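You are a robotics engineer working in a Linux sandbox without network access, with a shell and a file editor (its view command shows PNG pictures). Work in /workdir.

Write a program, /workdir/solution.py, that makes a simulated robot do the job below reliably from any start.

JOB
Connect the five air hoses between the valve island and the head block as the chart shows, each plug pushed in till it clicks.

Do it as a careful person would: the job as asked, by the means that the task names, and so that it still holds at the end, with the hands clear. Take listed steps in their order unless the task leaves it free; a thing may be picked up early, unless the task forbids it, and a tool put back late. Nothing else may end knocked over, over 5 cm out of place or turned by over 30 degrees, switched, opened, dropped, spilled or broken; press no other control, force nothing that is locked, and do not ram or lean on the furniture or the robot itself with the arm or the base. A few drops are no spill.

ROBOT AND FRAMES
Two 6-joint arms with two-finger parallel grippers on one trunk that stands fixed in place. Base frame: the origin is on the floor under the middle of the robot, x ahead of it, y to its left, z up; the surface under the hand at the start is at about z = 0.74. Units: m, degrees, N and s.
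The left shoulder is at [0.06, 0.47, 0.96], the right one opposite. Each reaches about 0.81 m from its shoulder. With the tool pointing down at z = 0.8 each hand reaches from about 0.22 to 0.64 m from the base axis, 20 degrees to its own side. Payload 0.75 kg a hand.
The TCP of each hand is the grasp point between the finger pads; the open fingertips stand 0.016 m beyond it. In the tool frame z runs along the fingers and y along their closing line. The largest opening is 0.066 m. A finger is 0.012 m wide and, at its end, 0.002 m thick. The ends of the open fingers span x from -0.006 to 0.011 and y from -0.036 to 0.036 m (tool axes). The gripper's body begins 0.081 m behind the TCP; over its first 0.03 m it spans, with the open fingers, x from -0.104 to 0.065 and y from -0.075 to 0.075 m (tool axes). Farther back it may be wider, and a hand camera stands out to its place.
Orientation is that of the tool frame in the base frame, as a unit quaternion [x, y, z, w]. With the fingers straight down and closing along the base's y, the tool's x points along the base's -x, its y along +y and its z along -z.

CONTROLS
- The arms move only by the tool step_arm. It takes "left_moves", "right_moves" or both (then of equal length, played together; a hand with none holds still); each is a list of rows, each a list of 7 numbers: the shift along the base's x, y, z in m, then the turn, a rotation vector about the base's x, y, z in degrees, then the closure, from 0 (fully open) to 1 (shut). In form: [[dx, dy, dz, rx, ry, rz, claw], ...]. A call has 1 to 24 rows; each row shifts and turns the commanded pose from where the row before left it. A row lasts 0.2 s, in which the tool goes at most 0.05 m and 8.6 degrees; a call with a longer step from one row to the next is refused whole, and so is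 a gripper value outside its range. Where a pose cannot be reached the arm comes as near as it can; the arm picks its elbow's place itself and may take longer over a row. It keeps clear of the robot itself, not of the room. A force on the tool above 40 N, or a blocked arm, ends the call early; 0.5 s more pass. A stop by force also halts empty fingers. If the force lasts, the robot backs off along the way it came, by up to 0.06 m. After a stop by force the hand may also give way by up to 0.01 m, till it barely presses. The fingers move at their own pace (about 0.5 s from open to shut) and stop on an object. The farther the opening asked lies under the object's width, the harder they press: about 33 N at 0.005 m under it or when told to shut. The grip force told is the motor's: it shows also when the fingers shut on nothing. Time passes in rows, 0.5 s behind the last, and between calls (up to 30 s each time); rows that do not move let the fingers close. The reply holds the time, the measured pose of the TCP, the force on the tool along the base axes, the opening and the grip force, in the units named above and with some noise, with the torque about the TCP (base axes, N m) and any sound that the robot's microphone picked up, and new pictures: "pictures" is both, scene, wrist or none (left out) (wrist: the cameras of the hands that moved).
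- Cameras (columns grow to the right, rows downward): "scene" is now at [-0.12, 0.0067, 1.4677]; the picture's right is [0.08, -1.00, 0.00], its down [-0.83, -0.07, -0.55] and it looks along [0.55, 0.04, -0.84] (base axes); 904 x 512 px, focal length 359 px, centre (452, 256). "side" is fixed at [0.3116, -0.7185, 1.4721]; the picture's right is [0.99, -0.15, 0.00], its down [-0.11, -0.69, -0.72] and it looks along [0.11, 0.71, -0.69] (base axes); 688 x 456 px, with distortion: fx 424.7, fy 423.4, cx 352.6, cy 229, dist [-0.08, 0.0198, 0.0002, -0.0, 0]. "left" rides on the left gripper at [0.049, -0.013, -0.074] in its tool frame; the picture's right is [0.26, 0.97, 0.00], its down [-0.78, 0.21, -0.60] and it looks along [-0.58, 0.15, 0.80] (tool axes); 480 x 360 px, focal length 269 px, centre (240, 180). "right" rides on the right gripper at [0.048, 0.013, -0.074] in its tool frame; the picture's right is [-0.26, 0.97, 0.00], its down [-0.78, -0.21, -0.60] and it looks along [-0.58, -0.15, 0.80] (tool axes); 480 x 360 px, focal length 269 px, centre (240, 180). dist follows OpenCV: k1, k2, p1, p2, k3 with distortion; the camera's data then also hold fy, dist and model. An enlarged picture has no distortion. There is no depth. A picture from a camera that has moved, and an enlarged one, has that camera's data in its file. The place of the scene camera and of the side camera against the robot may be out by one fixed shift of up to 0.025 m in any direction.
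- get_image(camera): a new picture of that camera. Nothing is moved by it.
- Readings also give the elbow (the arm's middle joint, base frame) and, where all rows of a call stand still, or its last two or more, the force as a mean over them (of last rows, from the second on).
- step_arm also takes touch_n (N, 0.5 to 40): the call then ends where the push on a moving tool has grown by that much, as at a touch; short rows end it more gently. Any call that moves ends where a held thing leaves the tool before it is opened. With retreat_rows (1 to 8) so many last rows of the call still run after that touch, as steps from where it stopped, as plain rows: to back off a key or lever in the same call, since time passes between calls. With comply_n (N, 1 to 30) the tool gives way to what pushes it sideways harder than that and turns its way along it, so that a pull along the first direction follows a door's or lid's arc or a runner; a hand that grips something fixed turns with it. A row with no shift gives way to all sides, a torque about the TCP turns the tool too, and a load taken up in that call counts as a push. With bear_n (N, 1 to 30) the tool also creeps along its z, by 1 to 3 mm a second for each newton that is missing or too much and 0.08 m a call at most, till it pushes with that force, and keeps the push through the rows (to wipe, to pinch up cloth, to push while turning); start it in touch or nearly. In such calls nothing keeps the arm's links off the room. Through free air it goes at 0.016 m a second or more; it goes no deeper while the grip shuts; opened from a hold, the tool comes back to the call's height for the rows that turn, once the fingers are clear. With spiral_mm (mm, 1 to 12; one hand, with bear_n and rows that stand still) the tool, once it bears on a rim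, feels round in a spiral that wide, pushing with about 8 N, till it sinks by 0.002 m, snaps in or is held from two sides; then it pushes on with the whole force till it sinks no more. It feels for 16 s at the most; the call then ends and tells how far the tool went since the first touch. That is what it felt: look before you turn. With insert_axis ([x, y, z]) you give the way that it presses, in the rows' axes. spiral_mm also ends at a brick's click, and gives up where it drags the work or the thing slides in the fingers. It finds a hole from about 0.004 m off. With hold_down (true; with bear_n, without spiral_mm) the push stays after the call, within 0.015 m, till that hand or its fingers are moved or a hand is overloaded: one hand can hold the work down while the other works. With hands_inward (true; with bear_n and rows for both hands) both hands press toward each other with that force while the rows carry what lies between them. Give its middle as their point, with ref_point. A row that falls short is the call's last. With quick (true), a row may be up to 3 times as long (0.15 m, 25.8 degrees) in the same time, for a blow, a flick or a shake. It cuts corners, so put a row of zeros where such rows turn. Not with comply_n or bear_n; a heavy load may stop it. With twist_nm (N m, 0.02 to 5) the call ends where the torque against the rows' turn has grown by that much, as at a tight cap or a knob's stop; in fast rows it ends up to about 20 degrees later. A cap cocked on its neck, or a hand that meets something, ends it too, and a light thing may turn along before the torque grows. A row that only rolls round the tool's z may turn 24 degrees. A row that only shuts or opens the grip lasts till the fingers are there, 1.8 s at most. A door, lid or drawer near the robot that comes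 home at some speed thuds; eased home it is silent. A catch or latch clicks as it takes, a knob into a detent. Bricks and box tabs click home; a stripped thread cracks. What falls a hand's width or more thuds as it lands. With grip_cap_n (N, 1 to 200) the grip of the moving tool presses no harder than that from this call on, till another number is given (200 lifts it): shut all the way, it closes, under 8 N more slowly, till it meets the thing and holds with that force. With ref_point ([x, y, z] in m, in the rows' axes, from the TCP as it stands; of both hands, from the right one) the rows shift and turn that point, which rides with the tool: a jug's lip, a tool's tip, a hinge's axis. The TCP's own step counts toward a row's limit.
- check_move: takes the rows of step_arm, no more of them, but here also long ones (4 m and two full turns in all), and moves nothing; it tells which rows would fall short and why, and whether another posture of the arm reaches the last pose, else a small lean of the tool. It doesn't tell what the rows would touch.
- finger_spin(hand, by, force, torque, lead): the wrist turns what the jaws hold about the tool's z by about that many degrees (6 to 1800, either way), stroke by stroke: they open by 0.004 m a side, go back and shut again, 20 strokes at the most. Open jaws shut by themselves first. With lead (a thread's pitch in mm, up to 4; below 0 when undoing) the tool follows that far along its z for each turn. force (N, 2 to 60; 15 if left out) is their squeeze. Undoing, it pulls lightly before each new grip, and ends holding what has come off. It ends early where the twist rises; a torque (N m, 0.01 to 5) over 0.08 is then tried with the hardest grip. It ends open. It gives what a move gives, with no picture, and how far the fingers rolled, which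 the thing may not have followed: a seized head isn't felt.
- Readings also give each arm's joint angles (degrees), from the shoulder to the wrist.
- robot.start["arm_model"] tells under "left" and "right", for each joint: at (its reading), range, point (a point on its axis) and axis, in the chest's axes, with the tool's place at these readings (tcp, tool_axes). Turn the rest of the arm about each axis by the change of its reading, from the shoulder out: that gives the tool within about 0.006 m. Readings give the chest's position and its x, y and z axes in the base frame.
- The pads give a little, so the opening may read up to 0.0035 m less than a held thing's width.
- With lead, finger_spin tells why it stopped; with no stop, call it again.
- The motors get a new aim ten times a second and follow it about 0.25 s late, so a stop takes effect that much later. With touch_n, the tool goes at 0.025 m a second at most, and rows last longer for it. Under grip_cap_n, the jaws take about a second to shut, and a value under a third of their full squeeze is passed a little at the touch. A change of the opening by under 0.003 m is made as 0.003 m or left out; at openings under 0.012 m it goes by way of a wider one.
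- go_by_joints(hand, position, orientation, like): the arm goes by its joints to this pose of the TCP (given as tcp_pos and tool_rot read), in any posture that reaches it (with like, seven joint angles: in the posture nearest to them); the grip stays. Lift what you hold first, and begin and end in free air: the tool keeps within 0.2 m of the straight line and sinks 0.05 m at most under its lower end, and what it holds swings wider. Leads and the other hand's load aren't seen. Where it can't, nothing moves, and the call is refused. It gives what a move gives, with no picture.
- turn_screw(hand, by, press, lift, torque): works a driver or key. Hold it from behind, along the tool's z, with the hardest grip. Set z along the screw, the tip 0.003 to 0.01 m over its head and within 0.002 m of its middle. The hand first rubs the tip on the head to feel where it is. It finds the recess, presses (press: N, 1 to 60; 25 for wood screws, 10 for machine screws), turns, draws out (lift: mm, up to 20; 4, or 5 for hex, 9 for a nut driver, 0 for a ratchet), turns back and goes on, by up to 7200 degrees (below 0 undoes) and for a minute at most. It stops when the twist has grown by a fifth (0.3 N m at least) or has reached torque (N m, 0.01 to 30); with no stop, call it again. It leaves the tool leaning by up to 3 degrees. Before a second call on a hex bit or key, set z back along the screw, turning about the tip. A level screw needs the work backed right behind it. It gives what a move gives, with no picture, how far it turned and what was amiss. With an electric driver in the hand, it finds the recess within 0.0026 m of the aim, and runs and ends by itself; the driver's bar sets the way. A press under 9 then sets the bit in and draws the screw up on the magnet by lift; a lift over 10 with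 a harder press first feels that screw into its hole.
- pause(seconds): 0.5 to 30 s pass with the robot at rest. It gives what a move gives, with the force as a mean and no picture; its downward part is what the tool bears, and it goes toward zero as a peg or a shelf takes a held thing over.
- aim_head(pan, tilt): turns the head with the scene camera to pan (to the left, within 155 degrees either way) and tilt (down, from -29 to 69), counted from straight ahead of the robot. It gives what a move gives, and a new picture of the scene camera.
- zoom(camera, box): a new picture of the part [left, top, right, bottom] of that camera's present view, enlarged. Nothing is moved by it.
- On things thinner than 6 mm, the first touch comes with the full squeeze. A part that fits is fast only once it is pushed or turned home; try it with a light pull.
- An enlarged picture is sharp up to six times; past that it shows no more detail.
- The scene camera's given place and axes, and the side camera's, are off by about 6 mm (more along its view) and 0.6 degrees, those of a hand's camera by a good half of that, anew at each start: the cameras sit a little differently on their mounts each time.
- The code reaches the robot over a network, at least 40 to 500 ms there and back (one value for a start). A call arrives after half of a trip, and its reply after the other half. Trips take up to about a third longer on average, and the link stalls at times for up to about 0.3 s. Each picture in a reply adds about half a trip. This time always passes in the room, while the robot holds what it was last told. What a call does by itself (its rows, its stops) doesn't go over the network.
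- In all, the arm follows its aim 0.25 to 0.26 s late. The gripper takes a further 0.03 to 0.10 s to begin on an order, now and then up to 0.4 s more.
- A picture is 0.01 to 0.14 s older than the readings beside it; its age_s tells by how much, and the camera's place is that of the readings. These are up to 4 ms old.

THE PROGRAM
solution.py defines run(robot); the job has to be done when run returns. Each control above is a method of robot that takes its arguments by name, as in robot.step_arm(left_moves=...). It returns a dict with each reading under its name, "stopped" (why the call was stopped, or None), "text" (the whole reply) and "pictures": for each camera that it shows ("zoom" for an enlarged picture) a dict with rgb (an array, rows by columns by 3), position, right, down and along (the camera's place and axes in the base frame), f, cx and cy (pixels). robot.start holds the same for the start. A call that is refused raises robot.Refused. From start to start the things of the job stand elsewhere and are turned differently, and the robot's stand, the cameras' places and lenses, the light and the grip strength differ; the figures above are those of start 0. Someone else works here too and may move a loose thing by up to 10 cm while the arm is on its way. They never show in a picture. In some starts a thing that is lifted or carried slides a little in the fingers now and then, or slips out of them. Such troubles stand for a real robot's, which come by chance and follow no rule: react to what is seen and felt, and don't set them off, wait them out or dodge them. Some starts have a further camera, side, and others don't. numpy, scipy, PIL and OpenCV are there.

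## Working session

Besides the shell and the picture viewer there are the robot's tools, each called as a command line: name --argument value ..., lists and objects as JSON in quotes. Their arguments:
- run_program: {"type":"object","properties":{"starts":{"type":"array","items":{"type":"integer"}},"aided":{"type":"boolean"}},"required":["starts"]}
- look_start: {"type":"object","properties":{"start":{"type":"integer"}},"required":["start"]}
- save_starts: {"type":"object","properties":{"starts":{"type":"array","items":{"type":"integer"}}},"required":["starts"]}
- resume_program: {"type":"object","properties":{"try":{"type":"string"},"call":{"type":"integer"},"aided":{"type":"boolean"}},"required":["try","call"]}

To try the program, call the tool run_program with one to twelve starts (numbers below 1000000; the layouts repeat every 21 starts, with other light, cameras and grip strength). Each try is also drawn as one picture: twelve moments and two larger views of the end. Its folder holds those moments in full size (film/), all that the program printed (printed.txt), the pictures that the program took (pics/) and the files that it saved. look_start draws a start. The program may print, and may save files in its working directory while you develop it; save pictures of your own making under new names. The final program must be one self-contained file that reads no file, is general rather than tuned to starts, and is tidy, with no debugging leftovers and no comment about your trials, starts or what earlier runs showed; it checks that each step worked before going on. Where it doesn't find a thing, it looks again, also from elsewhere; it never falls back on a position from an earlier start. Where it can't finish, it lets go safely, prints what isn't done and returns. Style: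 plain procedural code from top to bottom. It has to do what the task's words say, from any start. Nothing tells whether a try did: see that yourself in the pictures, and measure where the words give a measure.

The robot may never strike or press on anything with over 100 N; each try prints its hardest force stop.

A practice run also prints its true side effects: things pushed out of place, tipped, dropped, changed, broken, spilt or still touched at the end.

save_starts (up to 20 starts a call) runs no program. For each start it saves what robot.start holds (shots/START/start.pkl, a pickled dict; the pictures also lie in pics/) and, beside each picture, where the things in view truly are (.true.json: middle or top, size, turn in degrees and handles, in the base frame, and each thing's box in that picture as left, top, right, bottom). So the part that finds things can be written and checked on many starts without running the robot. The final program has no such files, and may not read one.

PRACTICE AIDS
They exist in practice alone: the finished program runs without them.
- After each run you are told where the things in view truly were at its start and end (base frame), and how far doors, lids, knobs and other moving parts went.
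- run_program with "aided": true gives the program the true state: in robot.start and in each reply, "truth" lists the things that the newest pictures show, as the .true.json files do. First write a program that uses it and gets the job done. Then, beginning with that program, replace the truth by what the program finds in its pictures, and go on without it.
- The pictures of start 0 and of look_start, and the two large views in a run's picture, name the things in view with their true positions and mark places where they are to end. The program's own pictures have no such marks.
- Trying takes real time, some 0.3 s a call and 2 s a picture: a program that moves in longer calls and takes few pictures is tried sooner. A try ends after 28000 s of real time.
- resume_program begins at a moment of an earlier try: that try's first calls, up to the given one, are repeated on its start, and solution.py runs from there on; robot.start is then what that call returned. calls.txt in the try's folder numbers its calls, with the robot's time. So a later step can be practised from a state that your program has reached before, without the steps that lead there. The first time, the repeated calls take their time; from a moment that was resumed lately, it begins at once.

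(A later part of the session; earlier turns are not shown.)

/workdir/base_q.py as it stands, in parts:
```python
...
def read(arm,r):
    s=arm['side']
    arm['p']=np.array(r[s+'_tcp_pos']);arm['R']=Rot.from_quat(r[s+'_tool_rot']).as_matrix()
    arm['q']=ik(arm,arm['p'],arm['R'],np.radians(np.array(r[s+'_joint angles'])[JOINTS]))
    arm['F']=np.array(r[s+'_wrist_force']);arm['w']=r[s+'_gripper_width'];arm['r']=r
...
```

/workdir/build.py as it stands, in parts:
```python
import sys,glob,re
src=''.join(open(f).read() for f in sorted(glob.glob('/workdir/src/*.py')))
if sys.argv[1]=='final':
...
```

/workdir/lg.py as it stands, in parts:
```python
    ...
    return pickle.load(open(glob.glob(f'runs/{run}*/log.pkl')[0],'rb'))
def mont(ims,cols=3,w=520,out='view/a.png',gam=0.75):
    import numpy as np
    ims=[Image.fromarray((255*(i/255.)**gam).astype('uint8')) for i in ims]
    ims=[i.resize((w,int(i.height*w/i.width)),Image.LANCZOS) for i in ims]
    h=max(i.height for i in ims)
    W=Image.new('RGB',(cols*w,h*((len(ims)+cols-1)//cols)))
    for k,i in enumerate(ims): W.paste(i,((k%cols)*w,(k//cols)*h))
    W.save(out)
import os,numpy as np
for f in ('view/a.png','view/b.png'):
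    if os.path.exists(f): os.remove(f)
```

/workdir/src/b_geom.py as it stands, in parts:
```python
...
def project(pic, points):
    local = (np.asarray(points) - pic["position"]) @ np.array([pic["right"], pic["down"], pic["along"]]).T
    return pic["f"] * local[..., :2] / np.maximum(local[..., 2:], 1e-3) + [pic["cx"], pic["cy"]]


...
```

```bash
cd /workdir; cut -c1-190 runs/011_start0/trace.txt | head -120; echo; cut -c1-190 runs/011_start33/trace.txt
```

```text
   2    1.3 mount left [ 2.996  0.863 -0.297] 2.469368100166321
   5    6.8 mount right [ 6.334 -4.354 -5.636] 2.3201227486133575
  10   18.6 {'red': {'valve': 0, 'head': 1}, 'blue': {'valve': 1, 'head': 0}, 'yellow': {'valve': 2, 'head': 4}, 'green': {'valve': 3, 'head': 2}, 'black': {'valve': 4, 'head': 3}}
  12   22.5 face left 0.51 1.28 [0.537 0.093 0.779] [-1.569  5.21   1.05 ]
  14   27.3 port 0 0.42 1.49 [ 2.938 -6.081  6.066] [-1.022  4.72   2.218]
  16   30.3 port 1 0.45 1.39 [-0.356  0.974  0.016] [-0.831  3.894  2.711]
  18   33.5 port 2 0.47 1.37 [-0.97   0.616  0.076] [-0.898  4.031  2.283]
  20   36.5 port 3 0.47 1.33 [-1.215  0.894  0.036] [-1.012  4.125  1.928]
  22   39.6 port 4 0.41 1.34 [-5.227  0.627  2.17 ] [1.914 5.813 5.286]
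  26   50.4 face right 0.37 1.24 [ 0.533 -0.149  0.778] [-0.657 17.876 -1.278]
  28   55.2 port 0 0.11 1.41 [30.434  6.904  3.702] [ 0.763 12.756 -0.594]
  30   58.1 port 1 0.37 1.35 [10.085 -1.306  5.888] [ 0.508  5.4   -1.198]
  33   62.8 port 2 0.43 1.04 [-5.016 -0.549  3.35 ] [-2.626  9.92  -4.778]
  35   66.0 port 3 0.4 1.11 [ 3.249  0.111 -4.241] [-0.002 10.954 -1.304]
  37   69.2 port 4 0.4 1.17 [-0.799  0.44   0.59 ] [ 0.774  5.015 -0.9  ]
  39   75.2 shift [-0.001 -0.007 -0.   ]
  42   84.0 grasp right blue [ 0.426 -0.236  0.747] -108 [ 0. 22.  0.] 0.0025897459457342627
  45   90.6  lying 1.63 [ 0.43  -0.237  0.741] [-0.03   2.26  -5.994] [-1.517  1.142 -0.011]
  47   93.4  lying 1.54 [ 0.429 -0.235  0.743] [2.789 7.38  2.338] [-1.027  1.897 -0.02 ]
  49   96.2  lying 1.28 [ 0.43  -0.233  0.745] [0.546 1.655 1.798] [ 0.021  1.275 -0.003]
  52  102.0  closed 0.0127 [ 3.608 -0.    13.094]
  54  104.1    truth blue [0.432, -0.235, 0.796] yaw -15.0 tilt 89
  54  104.1  held 1.22 [ 4.319 -0.277 11.725] [21.814  0.731] 0.0127
  59  115.8  ring 0.0 0.42 [ 3.733  1.784 -1.905]
  59  115.8  held 0.93 [ 2.96  -0.908 12.766] [26.826 -2.95 ] 0.0127
  61  119.0  ring 0.06 0.47 [ 4.537 -2.372  1.872]
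  61  119.0  held 1.17 [ 4.501 -0.214 11.534] [20.743 -0.652] 0.0127
  61  119.0  lined [-19.122   2.023   0.944] 6.122691601513344
  64  124.1  ring 0.01 0.42 [ 5.18   3.035 -2.448]
  64  124.1  held 1.14 [ 4.304 -0.345 11.85 ] [19.493 -0.614] 0.0127
  66  127.1  ring 0.04 0.44 [ 1.449 -4.258  4.056]
  66  127.1  held 1.09 [ 4.161 -0.604 12.205] [18.994 -1.309] 0.0127
  66  127.1  lined [-17.367  -0.274  -0.61 ] 1.1056683731403558
  67  130.1  step [-9.656 -0.565 -0.576]
  68  131.8  step [-5.577 -0.342 -0.519]
  69  133.5  step [-3.114  0.072 -0.554]
  70  135.2  step [ 0.724  0.554 -0.134]
  71  136.6   press 2 [10.48  -5.816  2.103] 
  72  138.1   press 4 [11.435 -2.771 -0.24 ] 
  73  139.6   press 7 [11.764 -2.016 -1.175] 
  74  141.1   press 10 [11.867 -1.817 -1.675] 
  75  142.6   press 13 [11.969 -1.748 -1.976] 
  76  144.0   press 16 [12.069 -1.749 -2.176] 
  77  145.8 STOP stopped in row 3 (right hand): the arm was blocked; the commanded pose is now the measured one [ 0.505 -0.061  0.771]
  77  145.8   press 19 [10.91  -1.734 -2.57 ] 
  78  147.7 STOP stopped in row 5 (right hand): the force on the tool passed its limit at 40 N (the readings are from after the stop); the commanded pose is now the me [ 0.505 -0.06   0.77 ]
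  78  147.7   press 22 [11.565 -0.883 -3.048] 
  79  149.5 STOP stopped in row 5 (right hand): the force on the tool passed its limit at 40 N (the readings are from after the stop); the commanded pose is now the me [ 0.506 -0.059  0.77 ]
  79  149.5   press 25 [12.172  0.155 -3.746] 
  80  151.5 STOP stopped in row 5 (right hand): the arm was blocked; the commanded pose is now the measured one [ 0.506 -0.059  0.769]
  80  151.5   press 28 [12.145  0.311 -3.998] 
  81  152.9   press 0 [12.351  1.951 -3.563] 
  85  159.0  ring 0.06 0.46 [ 2.223 -3.029 -0.251]
  85  159.0  held 1.18 [ 5.516 -0.275 10.959] [17.765 -0.689] 0.0127
  87  162.4  ring 0.03 0.45 [-0.697 -3.663  5.391]
  87  162.4  held 1.16 [ 5.469 -0.239 11.047] [17.609 -0.719] 0.0127
  87  162.4  lined [-16.236   0.035   0.597] 0.2872089790561958
  88  165.7  step [-10.166   0.09    0.582]
  89  167.4  step [-5.295 -0.529 -0.79 ]
  90  169.1  step [-1.479  0.935 -0.192]
  91  170.7  step [-0.018 -0.469 -0.431]
  92  172.1   press 2 [ 7.137 -6.25   1.209] 
  93  173.6   press 4 [11.117 -5.67  -0.329] 
  94  175.1   press 7 [11.14  -3.814 -1.694] 
  95  176.6   press 10 [11.214 -3.515 -1.943] 
  96  178.1   press 13 [11.314 -3.429 -2.144] 
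  97  179.7   press 16 [11.29  -3.515 -2.382] 
  98  181.2   press 19 [11.365 -3.455 -2.62 ] 
  99  182.5 STOP stopped in row 3 (right hand): the arm was blocked; the commanded pose is now the measured one [ 0.506 -0.063  0.77 ]
  99  182.5   press 22 [10.514 -3.198 -3.206] 
 100  184.5 STOP stopped in row 5 (right hand): the arm was blocked; the commanded pose is now the measured one [ 0.506 -0.063  0.769]
 100  184.5   press 25 [10.449 -2.683 -3.559] 
 101  186.4 STOP stopped in row 5 (right hand): the arm was blocked; the commanded pose is now the measured one [ 0.506 -0.062  0.769]
 101  186.4   press 28 [10.609 -1.929 -4.081] 
 102  187.9   press 0 [10.828 -0.627 -3.917] 
 106  194.2  ring 0.04 0.5 [ 3.265 -4.993  1.665]
 106  194.2  held 1.11 [ 5.324 -0.415 11.458] [16.151 -0.745] 0.0127
 108  197.1  ring 0.04 0.45 [ 0.609 -1.911  5.445]
 108  197.1  held 1.19 [ 5.511 -0.248 11.012] [17.197 -0.545] 0.0127
 108  197.1  lined [-16.425   1.694  -0.006] 1.0185185001961983
 109  200.4  step [-10.183   0.495   0.644]
 110  202.2  step [-5.36   0.312  2.149]
 111  203.8  step [-1.63  -0.971  1.495]
 112  205.3  step [ 1.58  -0.274  1.261]
 113  206.8   press 2 [ 9.28  -6.513  2.286] 
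 114  208.3   press 4 [11.172 -4.99   0.184] 
 115  209.9   press 7 [10.96  -4.331 -0.454] 
 116  211.4   press 10 [11.057 -4.032 -0.764] 
 117  212.9   press 13 [11.257 -4.035 -1.364] 
 118  214.4   press 16 [11.335 -3.935 -1.603] 
 119  216.4 STOP stopped in row 3 (right hand): the arm was blocked; the commanded pose is now the measured one [ 0.506 -0.064  0.77 ]
 119  216.4   press 19 [10.556 -3.891 -2.127] 
 120  218.1 STOP stopped in row 3 (right hand): the arm was blocked; the commanded pose is now the measured one [ 0.506 -0.064  0.77 ]
 120  218.1   press 22 [10.558 -3.826 -2.528] 
 121  220.1 STOP stopped in row 5 (right hand): the arm was blocked; the commanded pose is now the measured one [ 0.506 -0.063  0.77 ]
 121  220.1   press 25 [10.439 -3.377 -2.665] 
 122  222.1 STOP stopped in row 5 (right hand): the arm was blocked; the commanded pose is now the measured one [ 0.506 -0.063  0.769]
 122  222.1   press 28 [10.297 -2.901 -3.38 ] 
 123  223.6   press 0 [11.086 -1.616 -3.166] 
 127  229.8  ring 0.05 0.48 [ 3.418 -4.5    1.118]
 127  229.8  held 1.14 [ 5.596 -0.444 11.118] [16.771 -1.134] 0.0127
 129  232.9  ring 0.03 0.39 [ 2.287 -4.145  0.358]
 129  232.9  held 1.18 [ 5.583 -0.293 11.202] [17.028 -0.527] 0.0127
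 129  232.9  lined [-16.602  -0.047   0.109] 0.8586311069217993
 130  236.1  step [-9.633 -0.102 -1.842]
 131  237.8  step [-5.63   0.051 -1.042]
 132  239.5  step [-3.278 -0.138 -0.654]
 133  241.2  step [ 1.056  0.794 -1.516]
 134  242.7   press 2 [ 8.983 -5.282 -0.617] 
 135  244.2   press 4 [11.231 -3.269 -2.94 ] 
 136  245.7   press 7 [11.385 -3.045 -3.318] 
 137  247.2   press 10 [11.586 -2.886 -3.718] 
 138  248.7   press 13 [11.557 -2.812 -3.966] 
 139  250.2   press 16 [11.658 -2.774 -4.166] 
 140  252.2 STOP stopped in row 3 (right hand): the arm was blocked; the commanded pose is now the measured one [ 0.507 -0.063  0.768]
 140  252.2   press 19 [10.735 -2.616 -4.603] 
 141  253.9 STOP stopped in row 3 (right hand): the arm was blocked; the commanded pose is now the measured one [ 0.507 -0.063  0.768]
 141  253.9   press 22 [10.71  -2.628 -4.742] 
 142  256.0 STOP stopped in row 5 (right hand): the arm was blocked; the commanded pose is now the measured one [ 0.507 -0.062  0.767]
 142  256.0   press 25 [11.066 -1.992 -5.267] 

   2    1.2 mount left [-2.27  -1.296  3.297] 2.428534008562565
   5    5.9 mount right [ 2.266  2.771 -2.518] 2.2539816945791245
  10   16.3 {'red': {'valve': 0, 'head': 1}, 'blue': {'valve': 1, 'head': 0}, 'yellow': {'valve': 2, 'head': 4}, 'green': {'valve': 3, 'head': 2}, 'black': {'valve': 4, 'head': 3}}
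  12   20.0 face left 0.39 1.3 [0.528 0.09  0.779] [ 1.008  3.455 -1.161]
  14   24.2 port 0 0.41 1.41 [-2.262  1.536  5.146] [ 1.153  5.446 -1.094]
  16   26.5 port 1 0.43 1.32 [ 3.513  0.157 -2.512] [3.556 4.253 2.542]
  18   29.3 port 2 0.43 1.38 [ 4.905  0.591 -1.659] [ 1.341  2.063 -0.778]
  20   31.9 port 3 0.44 1.27 [-3.19  -1.264  1.829] [3.32  3.855 2.223]
  22   34.4 port 4 0.42 1.39 [-0.065 -0.153  0.036] [3.8   3.516 2.318]
```

```bash
cd /workdir; cut -c1-190 runs/011_start34/trace.txt | head -150
cat > dv.py <<'E'
import pickle,glob,cv2,numpy as np,os,sys
from PIL import Image
for f in sorted(glob.glob('/workdir/src/*.py')): exec(open(f).read())
def DEBUG(*a,**k): pass
np.set_printoptions(precision=3,suppress=True,linewidth=200)
for f in ('view/a.png','view/b.png'):
    if os.path.exists(f): os.remove(f)
def load(run): return pickle.load(open(glob.glob(f'/workdir/runs/{run}*/log.pkl')[0],'rb'))
def rgb(e): return cv2.imdecode(list(e['pics'].values())[0]['jpg'],cv2.IMREAD_UNCHANGED)
def fpic(L,ev): return {**ev['cam'],'rgb':rgb(L[ev['n']])}
def drawn(L,E,n,gam=.65,k=2):
    im=rgb(L[n]);im=(255*(im/255.)**gam).astype('uint8')
    if im.shape[1]>500:k=1
    im=cv2.resize(im,None,fx=k,fy=k,interpolation=cv2.INTER_CUBIC)
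    for ev in E:
        if ev['kind']=='fit' and ev['n']==n:
            for e in project(ev['cam'],ev['edges'])*k-.5:
                cv2.line(im,tuple((e[0]*16).astype(int)),tuple((e[1]*16).astype(int)),(0,255,255),1,cv2.LINE_AA,4)
    cv2.putText(im,str(n),(5,35),0,1.2,(255,0,255),2)
    return im
def mont(ims,cols=3,w=520,out='view/a.png'):
    ims=[Image.fromarray(i) for i in ims]
    ims=[i.resize((w,int(i.height*w/i.width)),Image.LANCZOS) for i in ims]
    h=max(i.height for i in ims)
    W=Image.new('RGB',(cols*w,h*((len(ims)+cols-1)//cols)))
    for k,i in enumerate(ims): W.paste(i,((k%cols)*w,(k//cols)*h))
    W.save(out)
if __name__=='__main__':
    ims=[]
    for a in sys.argv[1:]:
        if '_' in a: L,E=load(a)
        elif '-' in a:
            lo,hi=map(int,a.split('-'));ims+=[drawn(L,E,n) for n in range(lo,min(hi+1,len(L))) if L[n]['pics']]
        else: ims.append(drawn(L,E,int(a)))
    c=2 if len(ims)<=4 else 3 if len(ims)<=9 else 4
    mont(ims,c,1560//c if c>2 else 700)
E
python3 dv.py 011_start33 10-40
```

```text
   2    1.1 mount left [1.858 0.933 0.941] 2.1297790184617043
   5    5.5 mount right [ 8.772  0.625 -7.663] 2.2252905070781708
  10   15.3 {'red': {'valve': 0, 'head': 1}, 'blue': {'valve': 1, 'head': 0}, 'yellow': {'valve': 2, 'head': 4}, 'green': {'valve': 3, 'head': 2}, 'black': {'valve': 4, 'head': 3}}
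  12   18.8 face left 0.41 1.18 [0.522 0.101 0.772] [ 7.306 -3.928 -2.117]
  14   22.8 port 0 0.45 1.25 [ 2.095 -7.572  2.858] [ 3.88  -3.902 -4.301]
  16   25.1 port 1 0.46 1.18 [-6.193 -2.003  1.051] [ 5.129  0.215 -4.047]
  18   27.5 port 2 0.43 1.27 [-0.222  1.296 -1.208] [ 4.907  0.944 -3.466]
  20   30.0 port 3 0.45 1.32 [ 1.702 -0.309 -1.052] [ 4.374  0.716 -3.666]
  22   32.3 port 4 0.45 1.4 [ 0.037 -1.138  0.316] [ 5.266  0.149 -2.414]
  26   41.3 face right 0.39 1.0 [ 0.519 -0.163  0.769] [-1.186 -8.016  0.915]
  28   44.8 port 0 0.41 0.97 [-10.768   3.306   3.472] [-3.836 -4.077 -3.243]
  30   47.1 port 1 0.38 0.95 [ 3.031 -3.315 -0.697] [-2.643 -3.542 -1.569]
  32   49.2 port 2 0.39 0.94 [-0.349 -0.252 -0.205] [-2.489 -3.354 -1.274]
  34   51.4 port 3 0.39 0.96 [ 0.322 -1.105  0.173] [-2.745 -2.889 -1.368]
  36   53.5 port 4 0.39 1.01 [-2.601  0.256  1.63 ] [-0.786 -0.391  2.896]
  38   58.5 shift [ 0.012 -0.006 -0.   ]
  41   67.3 grasp right blue [ 0.472 -0.275  0.747] -90 [20. 22.  0.] 0.0031613157517603775
  44   72.2  lying 1.57 [ 0.459 -0.277  0.739] [ 1.581  3.246 -8.16 ] [0.697 3.937 0.005]
  46   74.3  lying 1.57 [ 0.466 -0.278  0.74 ] [0.758 5.288 0.897] [ 0.177  3.751 -0.012]
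  46   74.3 grasp right blue [ 0.466 -0.278  0.74 ] -98 [20. 22.  6.] 0.0003199008522069037
  50   79.5  lying 1.57 [ 0.46  -0.277  0.738] [ 0.843  5.586 -1.607] [1.081 3.481 0.018]
  52   81.6  lying 1.52 [ 0.466 -0.28   0.739] [0.704 5.242 0.803] [-0.721  3.585 -0.038]
  54   83.8  lying 1.44 [ 0.469 -0.28   0.742] [2.359 0.581 2.934] [1.253 4.859 0.021]
  57   88.2  closed 0.0129 [ 2.143  0.    14.377]
  59   90.0    truth blue [0.472, -0.275, 0.797] yaw 9.0 tilt 88
  59   90.0  held 1.38 [ 0.899 -0.194 13.142] [23.876 -0.802] 0.0129
  64   99.0    truth blue [0.47, -0.071, 0.782] yaw 93.0 tilt 89
  64   99.0  ring 0.38 1.44 [ 9.982 -2.985 -5.553]
  64   99.0  held 1.46 [ 1.045 -0.204 12.795] [24.089 -1.158] 0.0129
  66  101.7    truth blue [0.494, -0.074, 0.778] yaw 94.0 tilt 90
  66  101.7  ring 0.36 1.37 [-0.677  2.592 -0.018]
  66  101.7  held 1.35 [ 0.981 -0.249 13.043] [24.254 -1.131] 0.0129
  66  101.7  lined [-16.061  -2.582  -0.795] 0.285929561940973
  67  104.1  step [-10.766  -0.24   -0.706]
  68  105.5  step [-4.861 -0.482 -0.095]
  69  106.7  step [-2.915 -0.3   -0.698]
  70  108.0  step [-0.317  1.391  0.398]
  71  109.2   press 2 [0.636 1.544 0.796] 
  72  110.4   press 4 [1.136 1.507 0.595] 
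  73  111.6   press 7 [1.66  1.508 0.447] 
  74  112.8   press 0 [1.586 1.355 0.604] 
  78  117.6    truth blue [0.482, -0.07, 0.781] yaw 96.0 tilt 90
  78  117.6  ring 0.46 1.4 [ 1.224 -1.688 -0.44 ]
  78  117.6  held 1.43 [ 0.986 -0.255 12.968] [23.847 -0.953] 0.0129
  80  120.1    truth blue [0.495, -0.073, 0.78] yaw 95.0 tilt 90
  80  120.1  ring 0.42 1.27 [ 0.758  1.682 -0.917]
  80  120.1  held 1.33 [ 0.984 -0.269 13.029] [23.917 -0.999] 0.0129
  80  120.1  lined [-17.017  -1.369   1.78 ] 0.3596373418425308
  81  122.6  step [-9.539 -0.031  0.135]
  82  124.0  step [-4.966 -0.903 -0.21 ]
  83  125.4  step [-4.316  0.323 -1.215]
  84  126.8  step [-4.72   1.97  -2.235]
  85  128.0   press 2 [-4.394  2.881 -2.582] 
  86  129.2   press 4 [-4.14   3.296 -3.768] 
  87  130.3   press 7 [-4.166  2.767 -3.823] 
  88  131.5   press 0 [-4.639  1.095 -5.066] 
  92  136.1    truth blue [0.483, -0.071, 0.78] yaw 95.0 tilt 90
  92  136.1  ring 0.48 1.41 [-1.037 -1.155  0.776]
  92  136.1  held 1.42 [ 1.056 -0.228 12.875] [23.888 -0.874] 0.0129
  94  138.5    truth blue [0.495, -0.073, 0.779] yaw 95.0 tilt 90
  94  138.5  ring 0.42 1.29 [ 0.141  1.212 -0.62 ]
  94  138.5  held 1.29 [ 0.878 -0.203 13.195] [23.596 -0.442] 0.0129
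  94  138.5  lined [-16.205  -1.173   0.819] 0.6535284357891057
  95  141.0  step [-9.626 -1.013  1.66 ]
  96  142.4  step [-4.598  0.215  1.621]
  97  143.6  step [-2.472  1.107  1.376]
  98  145.0  step [-2.454  2.112  1.6  ]
  99  146.2   press 2 [-1.325  1.852  1.861] 
 100  147.3   press 4 [-0.599  2.007  1.915] 
 101  148.5   press 7 [0.023 1.835 1.865] 
 102  149.7   press 0 [-0.752  1.78   2.016] 
 106  154.3    truth blue [0.482, -0.071, 0.779] yaw 95.0 tilt 90
 106  154.3  ring 0.47 1.4 [ 0.082 -1.337  0.776]
 106  154.3  held 1.39 [ 1.036 -0.267 12.881] [23.482 -0.878] 0.0129
 108  156.7    truth blue [0.495, -0.073, 0.779] yaw 94.0 tilt 89
 108  156.7  ring 0.36 1.37 [-0.59   1.82  -0.115]
 108  156.7  held 1.31 [ 0.917 -0.22  13.131] [23.422 -0.521] 0.0129
 108  156.7  lined [-15.666  -2.135   0.873] 0.2503462948834625
 109  159.2  step [-10.265  -0.28   -1.125]
 110  160.5  step [-4.765 -0.78  -1.225]
 111  161.7  step [-3.366 -0.412 -1.133]
 112  163.1  step [-3.219  2.521 -3.247]
 113  164.3   press 2 [-3.041  3.69  -5.085] 
 114  165.5   press 4 [-2.917  3.491 -5.133] 
 115  166.9   press 7 [-2.841  3.59  -5.285] 
 116  168.1   press 0 [-3.066  2.501 -5.224] 
 120  172.7    truth blue [0.482, -0.07, 0.78] yaw 94.0 tilt 90
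 120  172.7  ring 0.46 1.41 [ 0.223 -1.737  0.115]
 120  172.7  held 1.38 [ 0.987 -0.28  12.963] [23.382 -0.918] 0.0129
 122  174.9    truth blue [0.495, -0.073, 0.779] yaw 94.0 tilt 90
 122  174.9  ring 0.42 1.29 [ 0.321  1.316 -0.599]
 122  174.9  held 1.29 [ 0.886 -0.231 13.217] [23.25  -0.439] 0.0129
 122  174.9  lined [-16.552  -1.193   0.891] 0.6680140172960302
 123  177.4  step [-9.453  1.286 -0.011]
 124  178.8  step [-5.378  1.167  1.036]
 125  180.2  step [-3.125  1.348  0.138]
 126  181.6  step [-3.406  1.933  0.273]
 127  182.8   press 2 [-3.107  2.105 -0.133] 
 128  184.0   press 4 [-3.078  2.291 -0.074] 
 129  185.2   press 7 [-2.677  2.346 -0.272] 
 130  186.4   press 0 [-2.85   2.293  0.184] 
 134  191.0    truth blue [0.483, -0.071, 0.78] yaw 94.0 tilt 90
 134  191.0  ring 0.47 1.39 [-0.729 -1.116  0.8  ]
 134  191.0  held 1.35 [ 0.988 -0.249 12.951] [22.814 -0.829] 0.0129
 136  193.5    truth blue [0.494, -0.072, 0.779] yaw 94.0 tilt 90
 136  193.5  ring 0.46 1.35 [ 0.476  1.372 -0.405]
 136  193.5  held 1.3 [ 0.95  -0.21  13.053] [22.853 -0.591] 0.0129
 136  193.5  lined [-16.864  -0.915   0.799] 0.4749631818043114
 137  195.8  step [-9.888 -1.157  0.036]
 138  197.2  step [-4.433 -1.625 -0.147]
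 139  198.4  step [-3.838 -1.33  -0.966]
 140  199.8  step [-3.64   1.168 -2.372]
 141  201.0   press 2 [-3.465  2.463 -3.715] 
 142  202.2   press 4 [-3.466  1.843 -3.617] 
 143  203.4   press 7 [-3.367  1.752 -3.719] 
 144  204.6   press 0 [-3.635  0.757 -4.853] 
 146  207.7  lay down [ 0.388 -0.074  0.785]
 155  225.3 grasp left blue [0.546 0.246 0.747] 66 [180.  22.   0.] 0.00039708720891442825
 158  231.3  lying 1.6 [0.546 0.235 0.753] [0.218 5.423 5.927] [-4.784  2.496 -0.036]
 160  233.5  lying 1.54 [0.548 0.241 0.754] [-1.035  2.76   1.092] [-3.131  1.304 -0.007]
 162  235.8  lying 1.33 [0.549 0.242 0.753] [ 0.365  1.413 -0.973] [-4.305  0.764  0.023]
 165  240.5  closed 0.0126 [ 4.404 -0.    11.144]
 166  242.3  lay down [0.384 0.242 0.796]
 175  257.8 grasp left blue [0.385 0.257 0.747] 66 [ 0. 22.  0.] 0.0726713080313271
 178  262.5  lying 1.52 [0.373 0.262 0.736] [ -0.241   4.32  -11.031] [1.169 0.762 0.008]
 180  264.6  lying 1.51 [0.377 0.264 0.741] [-3.753 -9.973  5.012] [0.793 0.177 0.002]
 182  266.8  lying 1.4 [0.379 0.262 0.744] [ 1.584 -1.978  2.967] [-0.07   1.914 -0.01 ]
 185  271.3  closed 0.0126 [ 2.998  0.    12.99 ]
 187  273.1    truth blue [0.386, 0.255, 0.797] yaw -23.0 tilt 90
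 187  273.1  held 0.96 [ 2.999  0.588 13.218] [15.583 -1.134] 0.0126
 192  281.7    truth blue [0.474, 0.136, 0.781] yaw -93.0 tilt 85
 192  281.7  ring 0.34 1.3 [13.422  1.229 -8.212]
 192  281.7  held 1.39 [ 3.45   0.343 11.372] [22.844  0.435] 0.0126
 194  284.8    truth blue [0.499, 0.136, 0.772] yaw -92.0 tilt 92
 194  284.8  ring 0.4 1.2 [1.753 1.33  1.653]
 194  284.8  held 1.26 [ 3.368  0.382 11.587] [22.409  0.296] 0.0126
 194  284.8  lined [-18.398  -0.296  -2.394] 0.6611600034491947
 195  287.3  step [-10.24   -0.839  -1.185]
 196  288.7  step [-9.425 -1.758 -2.369]
 197  290.3  step [-9.449 -2.062 -3.222]
 198  292.1  step [-9.309 -3.026 -4.355]
 199  293.3   press 2 [-9.237 -2.9   -6.527] 
 200  294.5   press 4 [-9.139 -2.832 -6.53 ] 
 201  295.7   press 7 [-9.041 -2.639 -6.529] 
 202  296.9   press 0 [-9.416 -2.348 -6.373] 
```

```bash
cd /workdir; python3 dv.py 011_start0 12 14 22 26 28 30 33 59 011_start34 14 16 26 64 66 192 194 011_start33 26
```

```text
(no output)
```

View /workdir/view/a.png

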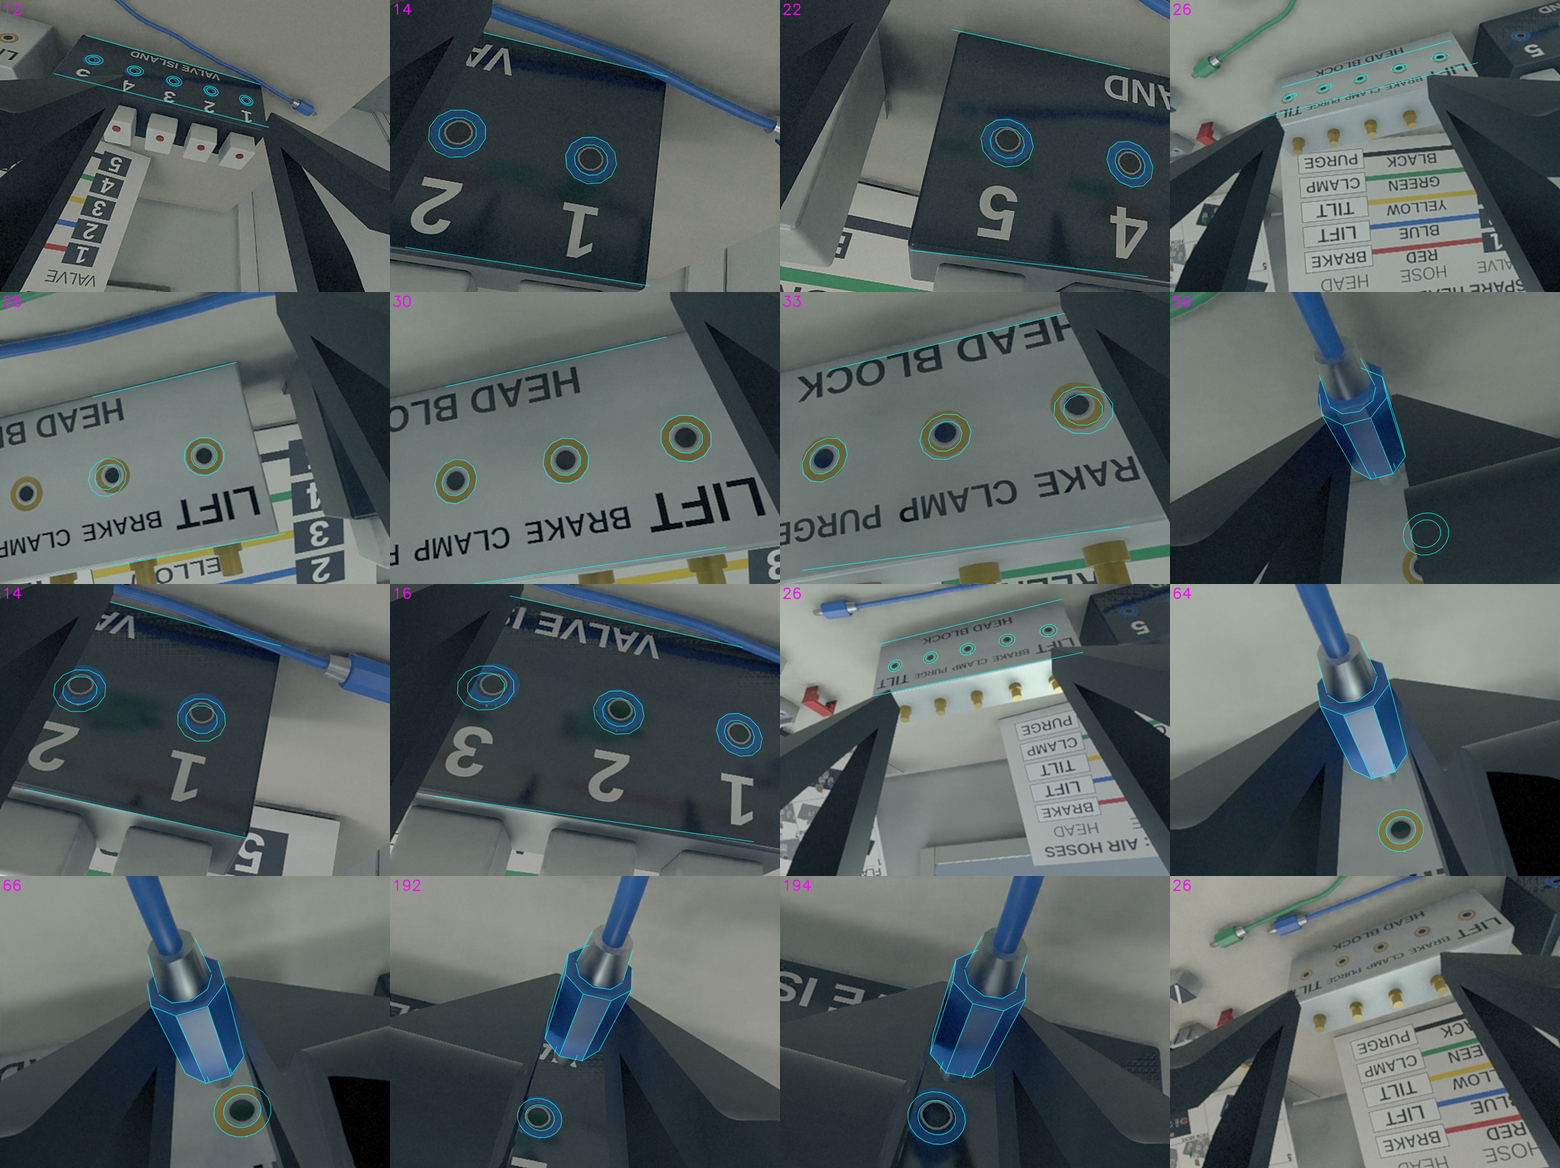

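```bash
cd /workdir; cat > a4.py <<'E'
from dv import *
np.set_printoptions(precision=2,suppress=True,linewidth=220,formatter={'float':lambda x:'%6.2f'%x})
for run,lo,hi in (('011_start34',55,84),('011_start34',186,198),('011_start0',55,70)):
    L,E=load(run)
    for ev in E:
        if ev['kind']=='move' and lo<=ev['n']<=hi:
            print(ev['n'],'len %5.1f'%(np.linalg.norm(ev['shift'])*1000),'err',(ev['got'][0]-ev['p'])*1000,'dq',np.degrees(ev['dq']),'miss',np.degrees(ev['miss']),'sag',np.degrees(ev['sag']))
    print()
E
python3 a4.py
```

```text
55 len   9.9 err [  0.65   0.96  -0.06] dq [ -1.78   0.61  -0.12   2.22  -1.43  -3.00] miss [  0.15   0.14  -0.22  -0.26   0.08   0.16] sag [ -0.55  -0.36  -0.38   1.01  -0.74  -0.96]
56 len   7.8 err [ -0.00   2.22   3.29] dq [ -0.45   0.64   0.39  -0.04  -1.05   0.03] miss [  0.23  -0.52   0.20  -0.02  -0.13   0.01] sag [ -0.55  -0.36  -0.38   1.01  -0.74  -0.96]
58 len  50.0 err [ -0.20  -1.50  -1.10] dq [  0.00  -5.98  -0.28   1.38   5.81  -2.72] miss [ -0.18   0.05   0.16   0.06  -0.11  -0.07] sag [ -0.37  -0.40  -0.54   0.95  -0.63  -0.89]
60 len  65.1 err [  0.60   0.10   0.00] dq [  0.00  -6.49  -2.72   1.40   8.63  -3.52] miss [ -0.08   0.02  -0.08   0.12  -0.09  -0.29] sag [ -0.37  -0.42  -0.46   0.83  -0.53  -0.60]
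61 len 197.7 err [  0.43   0.67  -0.10] dq [ 15.62   4.50  -7.76   5.14 -20.31 -66.67] miss [ -0.26  -0.37   0.79   0.70  -1.45  -0.48] sag [ -0.11  -0.05  -1.26   0.13   0.92  -0.11]
62 len  76.7 err [  0.83  -1.13   0.54] dq [  0.26   7.70   2.22  -3.50  -8.49   4.46] miss [ -0.21  -0.11   0.07   0.29  -0.02  -0.34] sag [  0.09   0.06  -1.33  -0.16   0.94   0.23]
63 len  21.2 err [ -1.67  -1.13  -2.26] dq [ -1.67   2.61  -5.00   1.20   1.89  -2.99] miss [ -0.00  -0.03   0.51   0.11  -0.32  -0.05] sag [  0.10   0.08  -1.63  -0.23   1.13   0.26]
65 len  24.4 err [ -0.75   0.18  -0.78] dq [ -2.09   2.71  -4.67   1.00   1.02  -3.32] miss [  0.10   0.02   0.14  -0.17  -0.11   0.52] sag [  0.04   0.07  -1.72  -0.12   1.19  -0.06]
67 len   6.6 err [ -0.73  -0.18  -0.63] dq [ -0.26   0.98  -2.08   0.29   0.89  -0.90] miss [  0.01   0.01   0.08   0.11   0.04   0.09] sag [  0.03   0.06  -1.77  -0.19   1.17  -0.11]
68 len   5.8 err [  0.17  -0.38  -0.03] dq [ -0.40   0.67  -1.44   0.21   0.53  -0.80] miss [ -0.06   0.04  -0.11   0.14   0.17   0.08] sag [  0.06   0.04  -1.70  -0.27   1.07  -0.16]
69 len   2.9 err [ -0.93  -0.38  -0.73] dq [ -0.17   0.38  -0.72   0.05   0.18  -0.50] miss [  0.05  -0.14   0.47  -0.16  -0.37   0.01] sag [  0.03   0.13  -1.98  -0.18   1.29  -0.16]
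70 len   4.0 err [ -1.33   1.22   0.37] dq [ -0.28   0.57  -1.31   0.35   0.73  -0.42] miss [  0.19  -0.11   0.16  -0.10  -0.11  -0.18] sag [  0.03   0.13  -1.98  -0.18   1.29  -0.16]
75 len  16.6 err [  0.67  -1.28  -4.23] dq [  1.15  -2.36   4.79  -0.99  -2.05   2.31] miss [  0.00   0.61  -0.32  -0.55   0.20   0.37] sag [  0.03   0.13  -1.98  -0.18   1.29  -0.16]
76 len  28.0 err [  1.47  -0.98  -1.73] dq [  2.18  -3.92   6.90  -1.31  -2.84   3.65] miss [  0.02   0.41  -0.40  -0.74   0.37   0.49] sag [  0.02  -0.12  -1.74   0.26   1.07  -0.46]
77 len  12.7 err [ -0.03   0.92   1.67] dq [ -1.17   1.25  -2.91   1.72   0.93  -2.61] miss [  0.13  -0.04  -0.28  -0.17   0.39   0.18] sag [ -0.05  -0.09  -1.58   0.36   0.84  -0.56]
79 len  13.7 err [ -0.11   0.08   0.94] dq [ -1.40   1.68  -3.04   1.54   1.25  -2.52] miss [ -0.04  -0.11   0.00   0.26   0.08  -0.59] sag [ -0.03  -0.03  -1.58   0.21   0.79  -0.21]
81 len   7.4 err [  0.52  -0.10   0.26] dq [ -0.35   1.31  -2.16   0.08   0.71  -0.23] miss [ -0.19   0.01  -0.14   0.63   0.05  -0.56] sag [  0.08  -0.03  -1.50  -0.17   0.76   0.13]
82 len   4.5 err [  0.02  -0.90  -0.24] dq [ -0.19   0.68  -1.24  -0.31   0.54  -0.13] miss [ -0.06  -0.13   0.33  -0.07  -0.28   0.05] sag [  0.12   0.05  -1.70  -0.12   0.93   0.10]
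83 len   3.1 err [ -2.28   0.40  -1.14] dq [ -0.16   0.56  -1.18   0.26   0.64  -0.47] miss [  0.22  -0.01   0.22  -0.14   0.09   0.33] sag [ -0.01   0.05  -1.83  -0.04   0.87  -0.10]
84 len   5.4 err [ -5.58   2.00  -1.94] dq [ -0.44   0.45  -1.08   0.33   0.28  -0.74] miss [  0.49   0.02   0.20   0.19   0.51   0.14] sag [ -0.01   0.05  -1.83  -0.04   0.87  -0.10]

186 len  50.0 err [  1.60  -0.50  -0.60] dq [  0.00  -6.80  -0.25   1.76   6.52  -3.20] miss [ -0.28   0.22  -0.37   0.39  -0.05  -0.35] sag [ -0.44   0.13  -0.59   0.96  -0.39  -0.76]
188 len  63.6 err [ -0.10   0.60   0.90] dq [  0.00  -7.30  -2.57   1.63   9.27  -3.78] miss [ -0.04  -0.09  -0.04  -0.00   0.24  -0.02] sag [ -0.44   0.22  -0.55   0.96  -0.63  -0.74]
189 len 135.6 err [ -0.46   1.05  -3.10] dq [  0.13   7.03 -12.80   8.95 -20.18 -70.22] miss [ -0.44  -0.22   1.07   1.12  -1.54  -0.91] sag [  0.01   0.44  -1.62  -0.15   0.92   0.17]
190 len  74.7 err [  0.64   0.85  -0.57] dq [  0.44   8.19   2.03  -3.46  -9.30   4.14] miss [ -0.05   0.08   0.00  -0.31  -0.02   0.53] sag [  0.05   0.36  -1.62   0.16   0.94  -0.36]
191 len  21.4 err [  0.05  -0.30  -0.37] dq [ -1.72   2.46  -4.95   1.56   2.08  -3.51] miss [ -0.03   0.10  -0.13   0.22   0.07  -0.54] sag [  0.07   0.31  -1.54   0.02   0.89  -0.03]
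193 len  26.6 err [ -0.74   0.86  -0.69] dq [ -0.11   2.07   0.20 -10.71  -6.60   7.69] miss [  0.02  -0.10   0.40  -0.38  -0.30   0.16] sag [  0.06   0.36  -1.78   0.25   1.07  -0.13]
195 len   8.9 err [ -0.22  -0.78  -1.12] dq [ -0.81   0.79  -2.40   2.07   1.55  -2.41] miss [  0.05   0.23  -0.25   0.20   0.15  -0.36] sag [  0.03   0.23  -1.63   0.14   0.98   0.08]
196 len   5.4 err [ -4.31  -1.62  -2.12] dq [ -0.43   0.38  -0.98   0.28   0.32  -0.50] miss [  0.31   0.02   0.26   0.59   0.18  -0.47] sag [ -0.16   0.21  -1.79  -0.22   0.88   0.37]
197 len   7.8 err [ -7.31  -1.88  -2.92] dq [ -0.53   0.35  -1.00  -0.31   0.12  -0.04] miss [  0.56  -0.16   0.77   0.43   0.09  -0.18] sag [ -0.50   0.31  -2.25  -0.48   0.82   0.48]
198 len  10.9 err [-10.11  -2.85  -3.92] dq [ -0.77   0.54  -1.53  -0.15   0.21  -0.32] miss [  0.82  -0.15   0.87   0.52   0.42  -0.13] sag [ -0.50   0.31  -2.25  -0.48   0.82   0.48]

55 len  62.6 err [  0.40   1.00   0.70] dq [  0.00  -5.72  -2.69   0.27   8.17  -1.97] miss [ -0.06  -0.15  -0.02   0.30  -0.23  -0.22] sag [ -0.59  -0.35  -0.51   0.87  -0.55  -0.18]
56 len 171.9 err [  2.81  -4.30  -2.40] dq [ 18.39   0.05   4.37 -25.54 -35.93 -66.24] miss [ -0.86  -0.47   1.16   0.60  -1.64   0.15] sag [  0.27   0.12  -1.67   0.27   1.09  -0.33]
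57 len  95.0 err [  1.31   0.80   4.79] dq [  0.86  10.93   0.51  -8.71  -7.32  11.36] miss [  0.00  -0.60   0.43  -0.93  -0.39   0.77] sag [  0.26   0.72  -2.11   1.20   1.48  -1.10]
58 len  21.2 err [ -4.68  -0.86  -3.51] dq [ -2.08   2.60  -4.62   2.76   0.74  -4.89] miss [  0.29   0.04   0.47   0.44   0.15  -0.57] sag [  0.09   0.70  -2.39   0.93   1.39  -0.76]
60 len  14.4 err [ -0.95   0.57  -1.64] dq [ -0.22   0.09   1.74 -10.40  -3.32   6.06] miss [  0.03   0.18  -0.21   0.68   0.01  -0.41] sag [  0.07   0.59  -2.26   0.52   1.38  -0.52]
62 len  21.8 err [  1.15  -1.43  -2.40] dq [  0.76  -1.76   0.54  10.04   2.44  -5.74] miss [ -0.22   0.31  -0.19   0.26   0.01  -0.53] sag [  0.21   0.40  -2.15   0.37   1.38  -0.20]
63 len  13.2 err [ -1.95  -0.29   0.30] dq [ -1.08   1.01  -2.57   0.97   0.32  -2.13] miss [  0.08  -0.35   0.59   0.05  -0.32   0.17] sag [  0.16   0.61  -2.51   0.34   1.57  -0.30]
65 len  13.9 err [ -1.63   0.33  -0.52] dq [ -1.46   1.67  -3.94   3.47   1.35  -4.82] miss [  0.19  -0.03   0.19  -0.20   0.05   0.65] sag [  0.04   0.62  -2.62   0.46   1.54  -0.69]
67 len   7.5 err [  0.33  -0.59  -0.61] dq [ -0.86   0.61  -1.68   1.73   0.21  -3.39] miss [ -0.03   0.06   0.06  -0.23  -0.04  -0.02] sag [  0.06   0.59  -2.65   0.59   1.56  -0.68]
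68 len   4.8 err [ -0.57  -0.45  -0.51] dq [ -0.40   0.50  -1.21   0.70   0.29  -0.95] miss [ -0.00  -0.09   0.29  -0.07  -0.20  -0.15] sag [  0.06   0.64  -2.83   0.64   1.68  -0.59]
69 len   3.6 err [ -0.97   0.11  -0.31] dq [ -0.25   0.43  -1.00   0.36   0.36  -0.43] miss [ -0.03   0.11  -0.41   1.04   0.55  -0.90] sag [  0.08   0.58  -2.58   0.01   1.35  -0.05]
70 len   4.0 err [ -0.27   0.48  -0.11] dq [ -0.22   0.24  -0.31  -0.75  -0.39   0.32] miss [ -0.01  -0.04   0.09   0.14  -0.23  -0.09] sag [  0.08   0.58  -2.58   0.01   1.35  -0.05]
```

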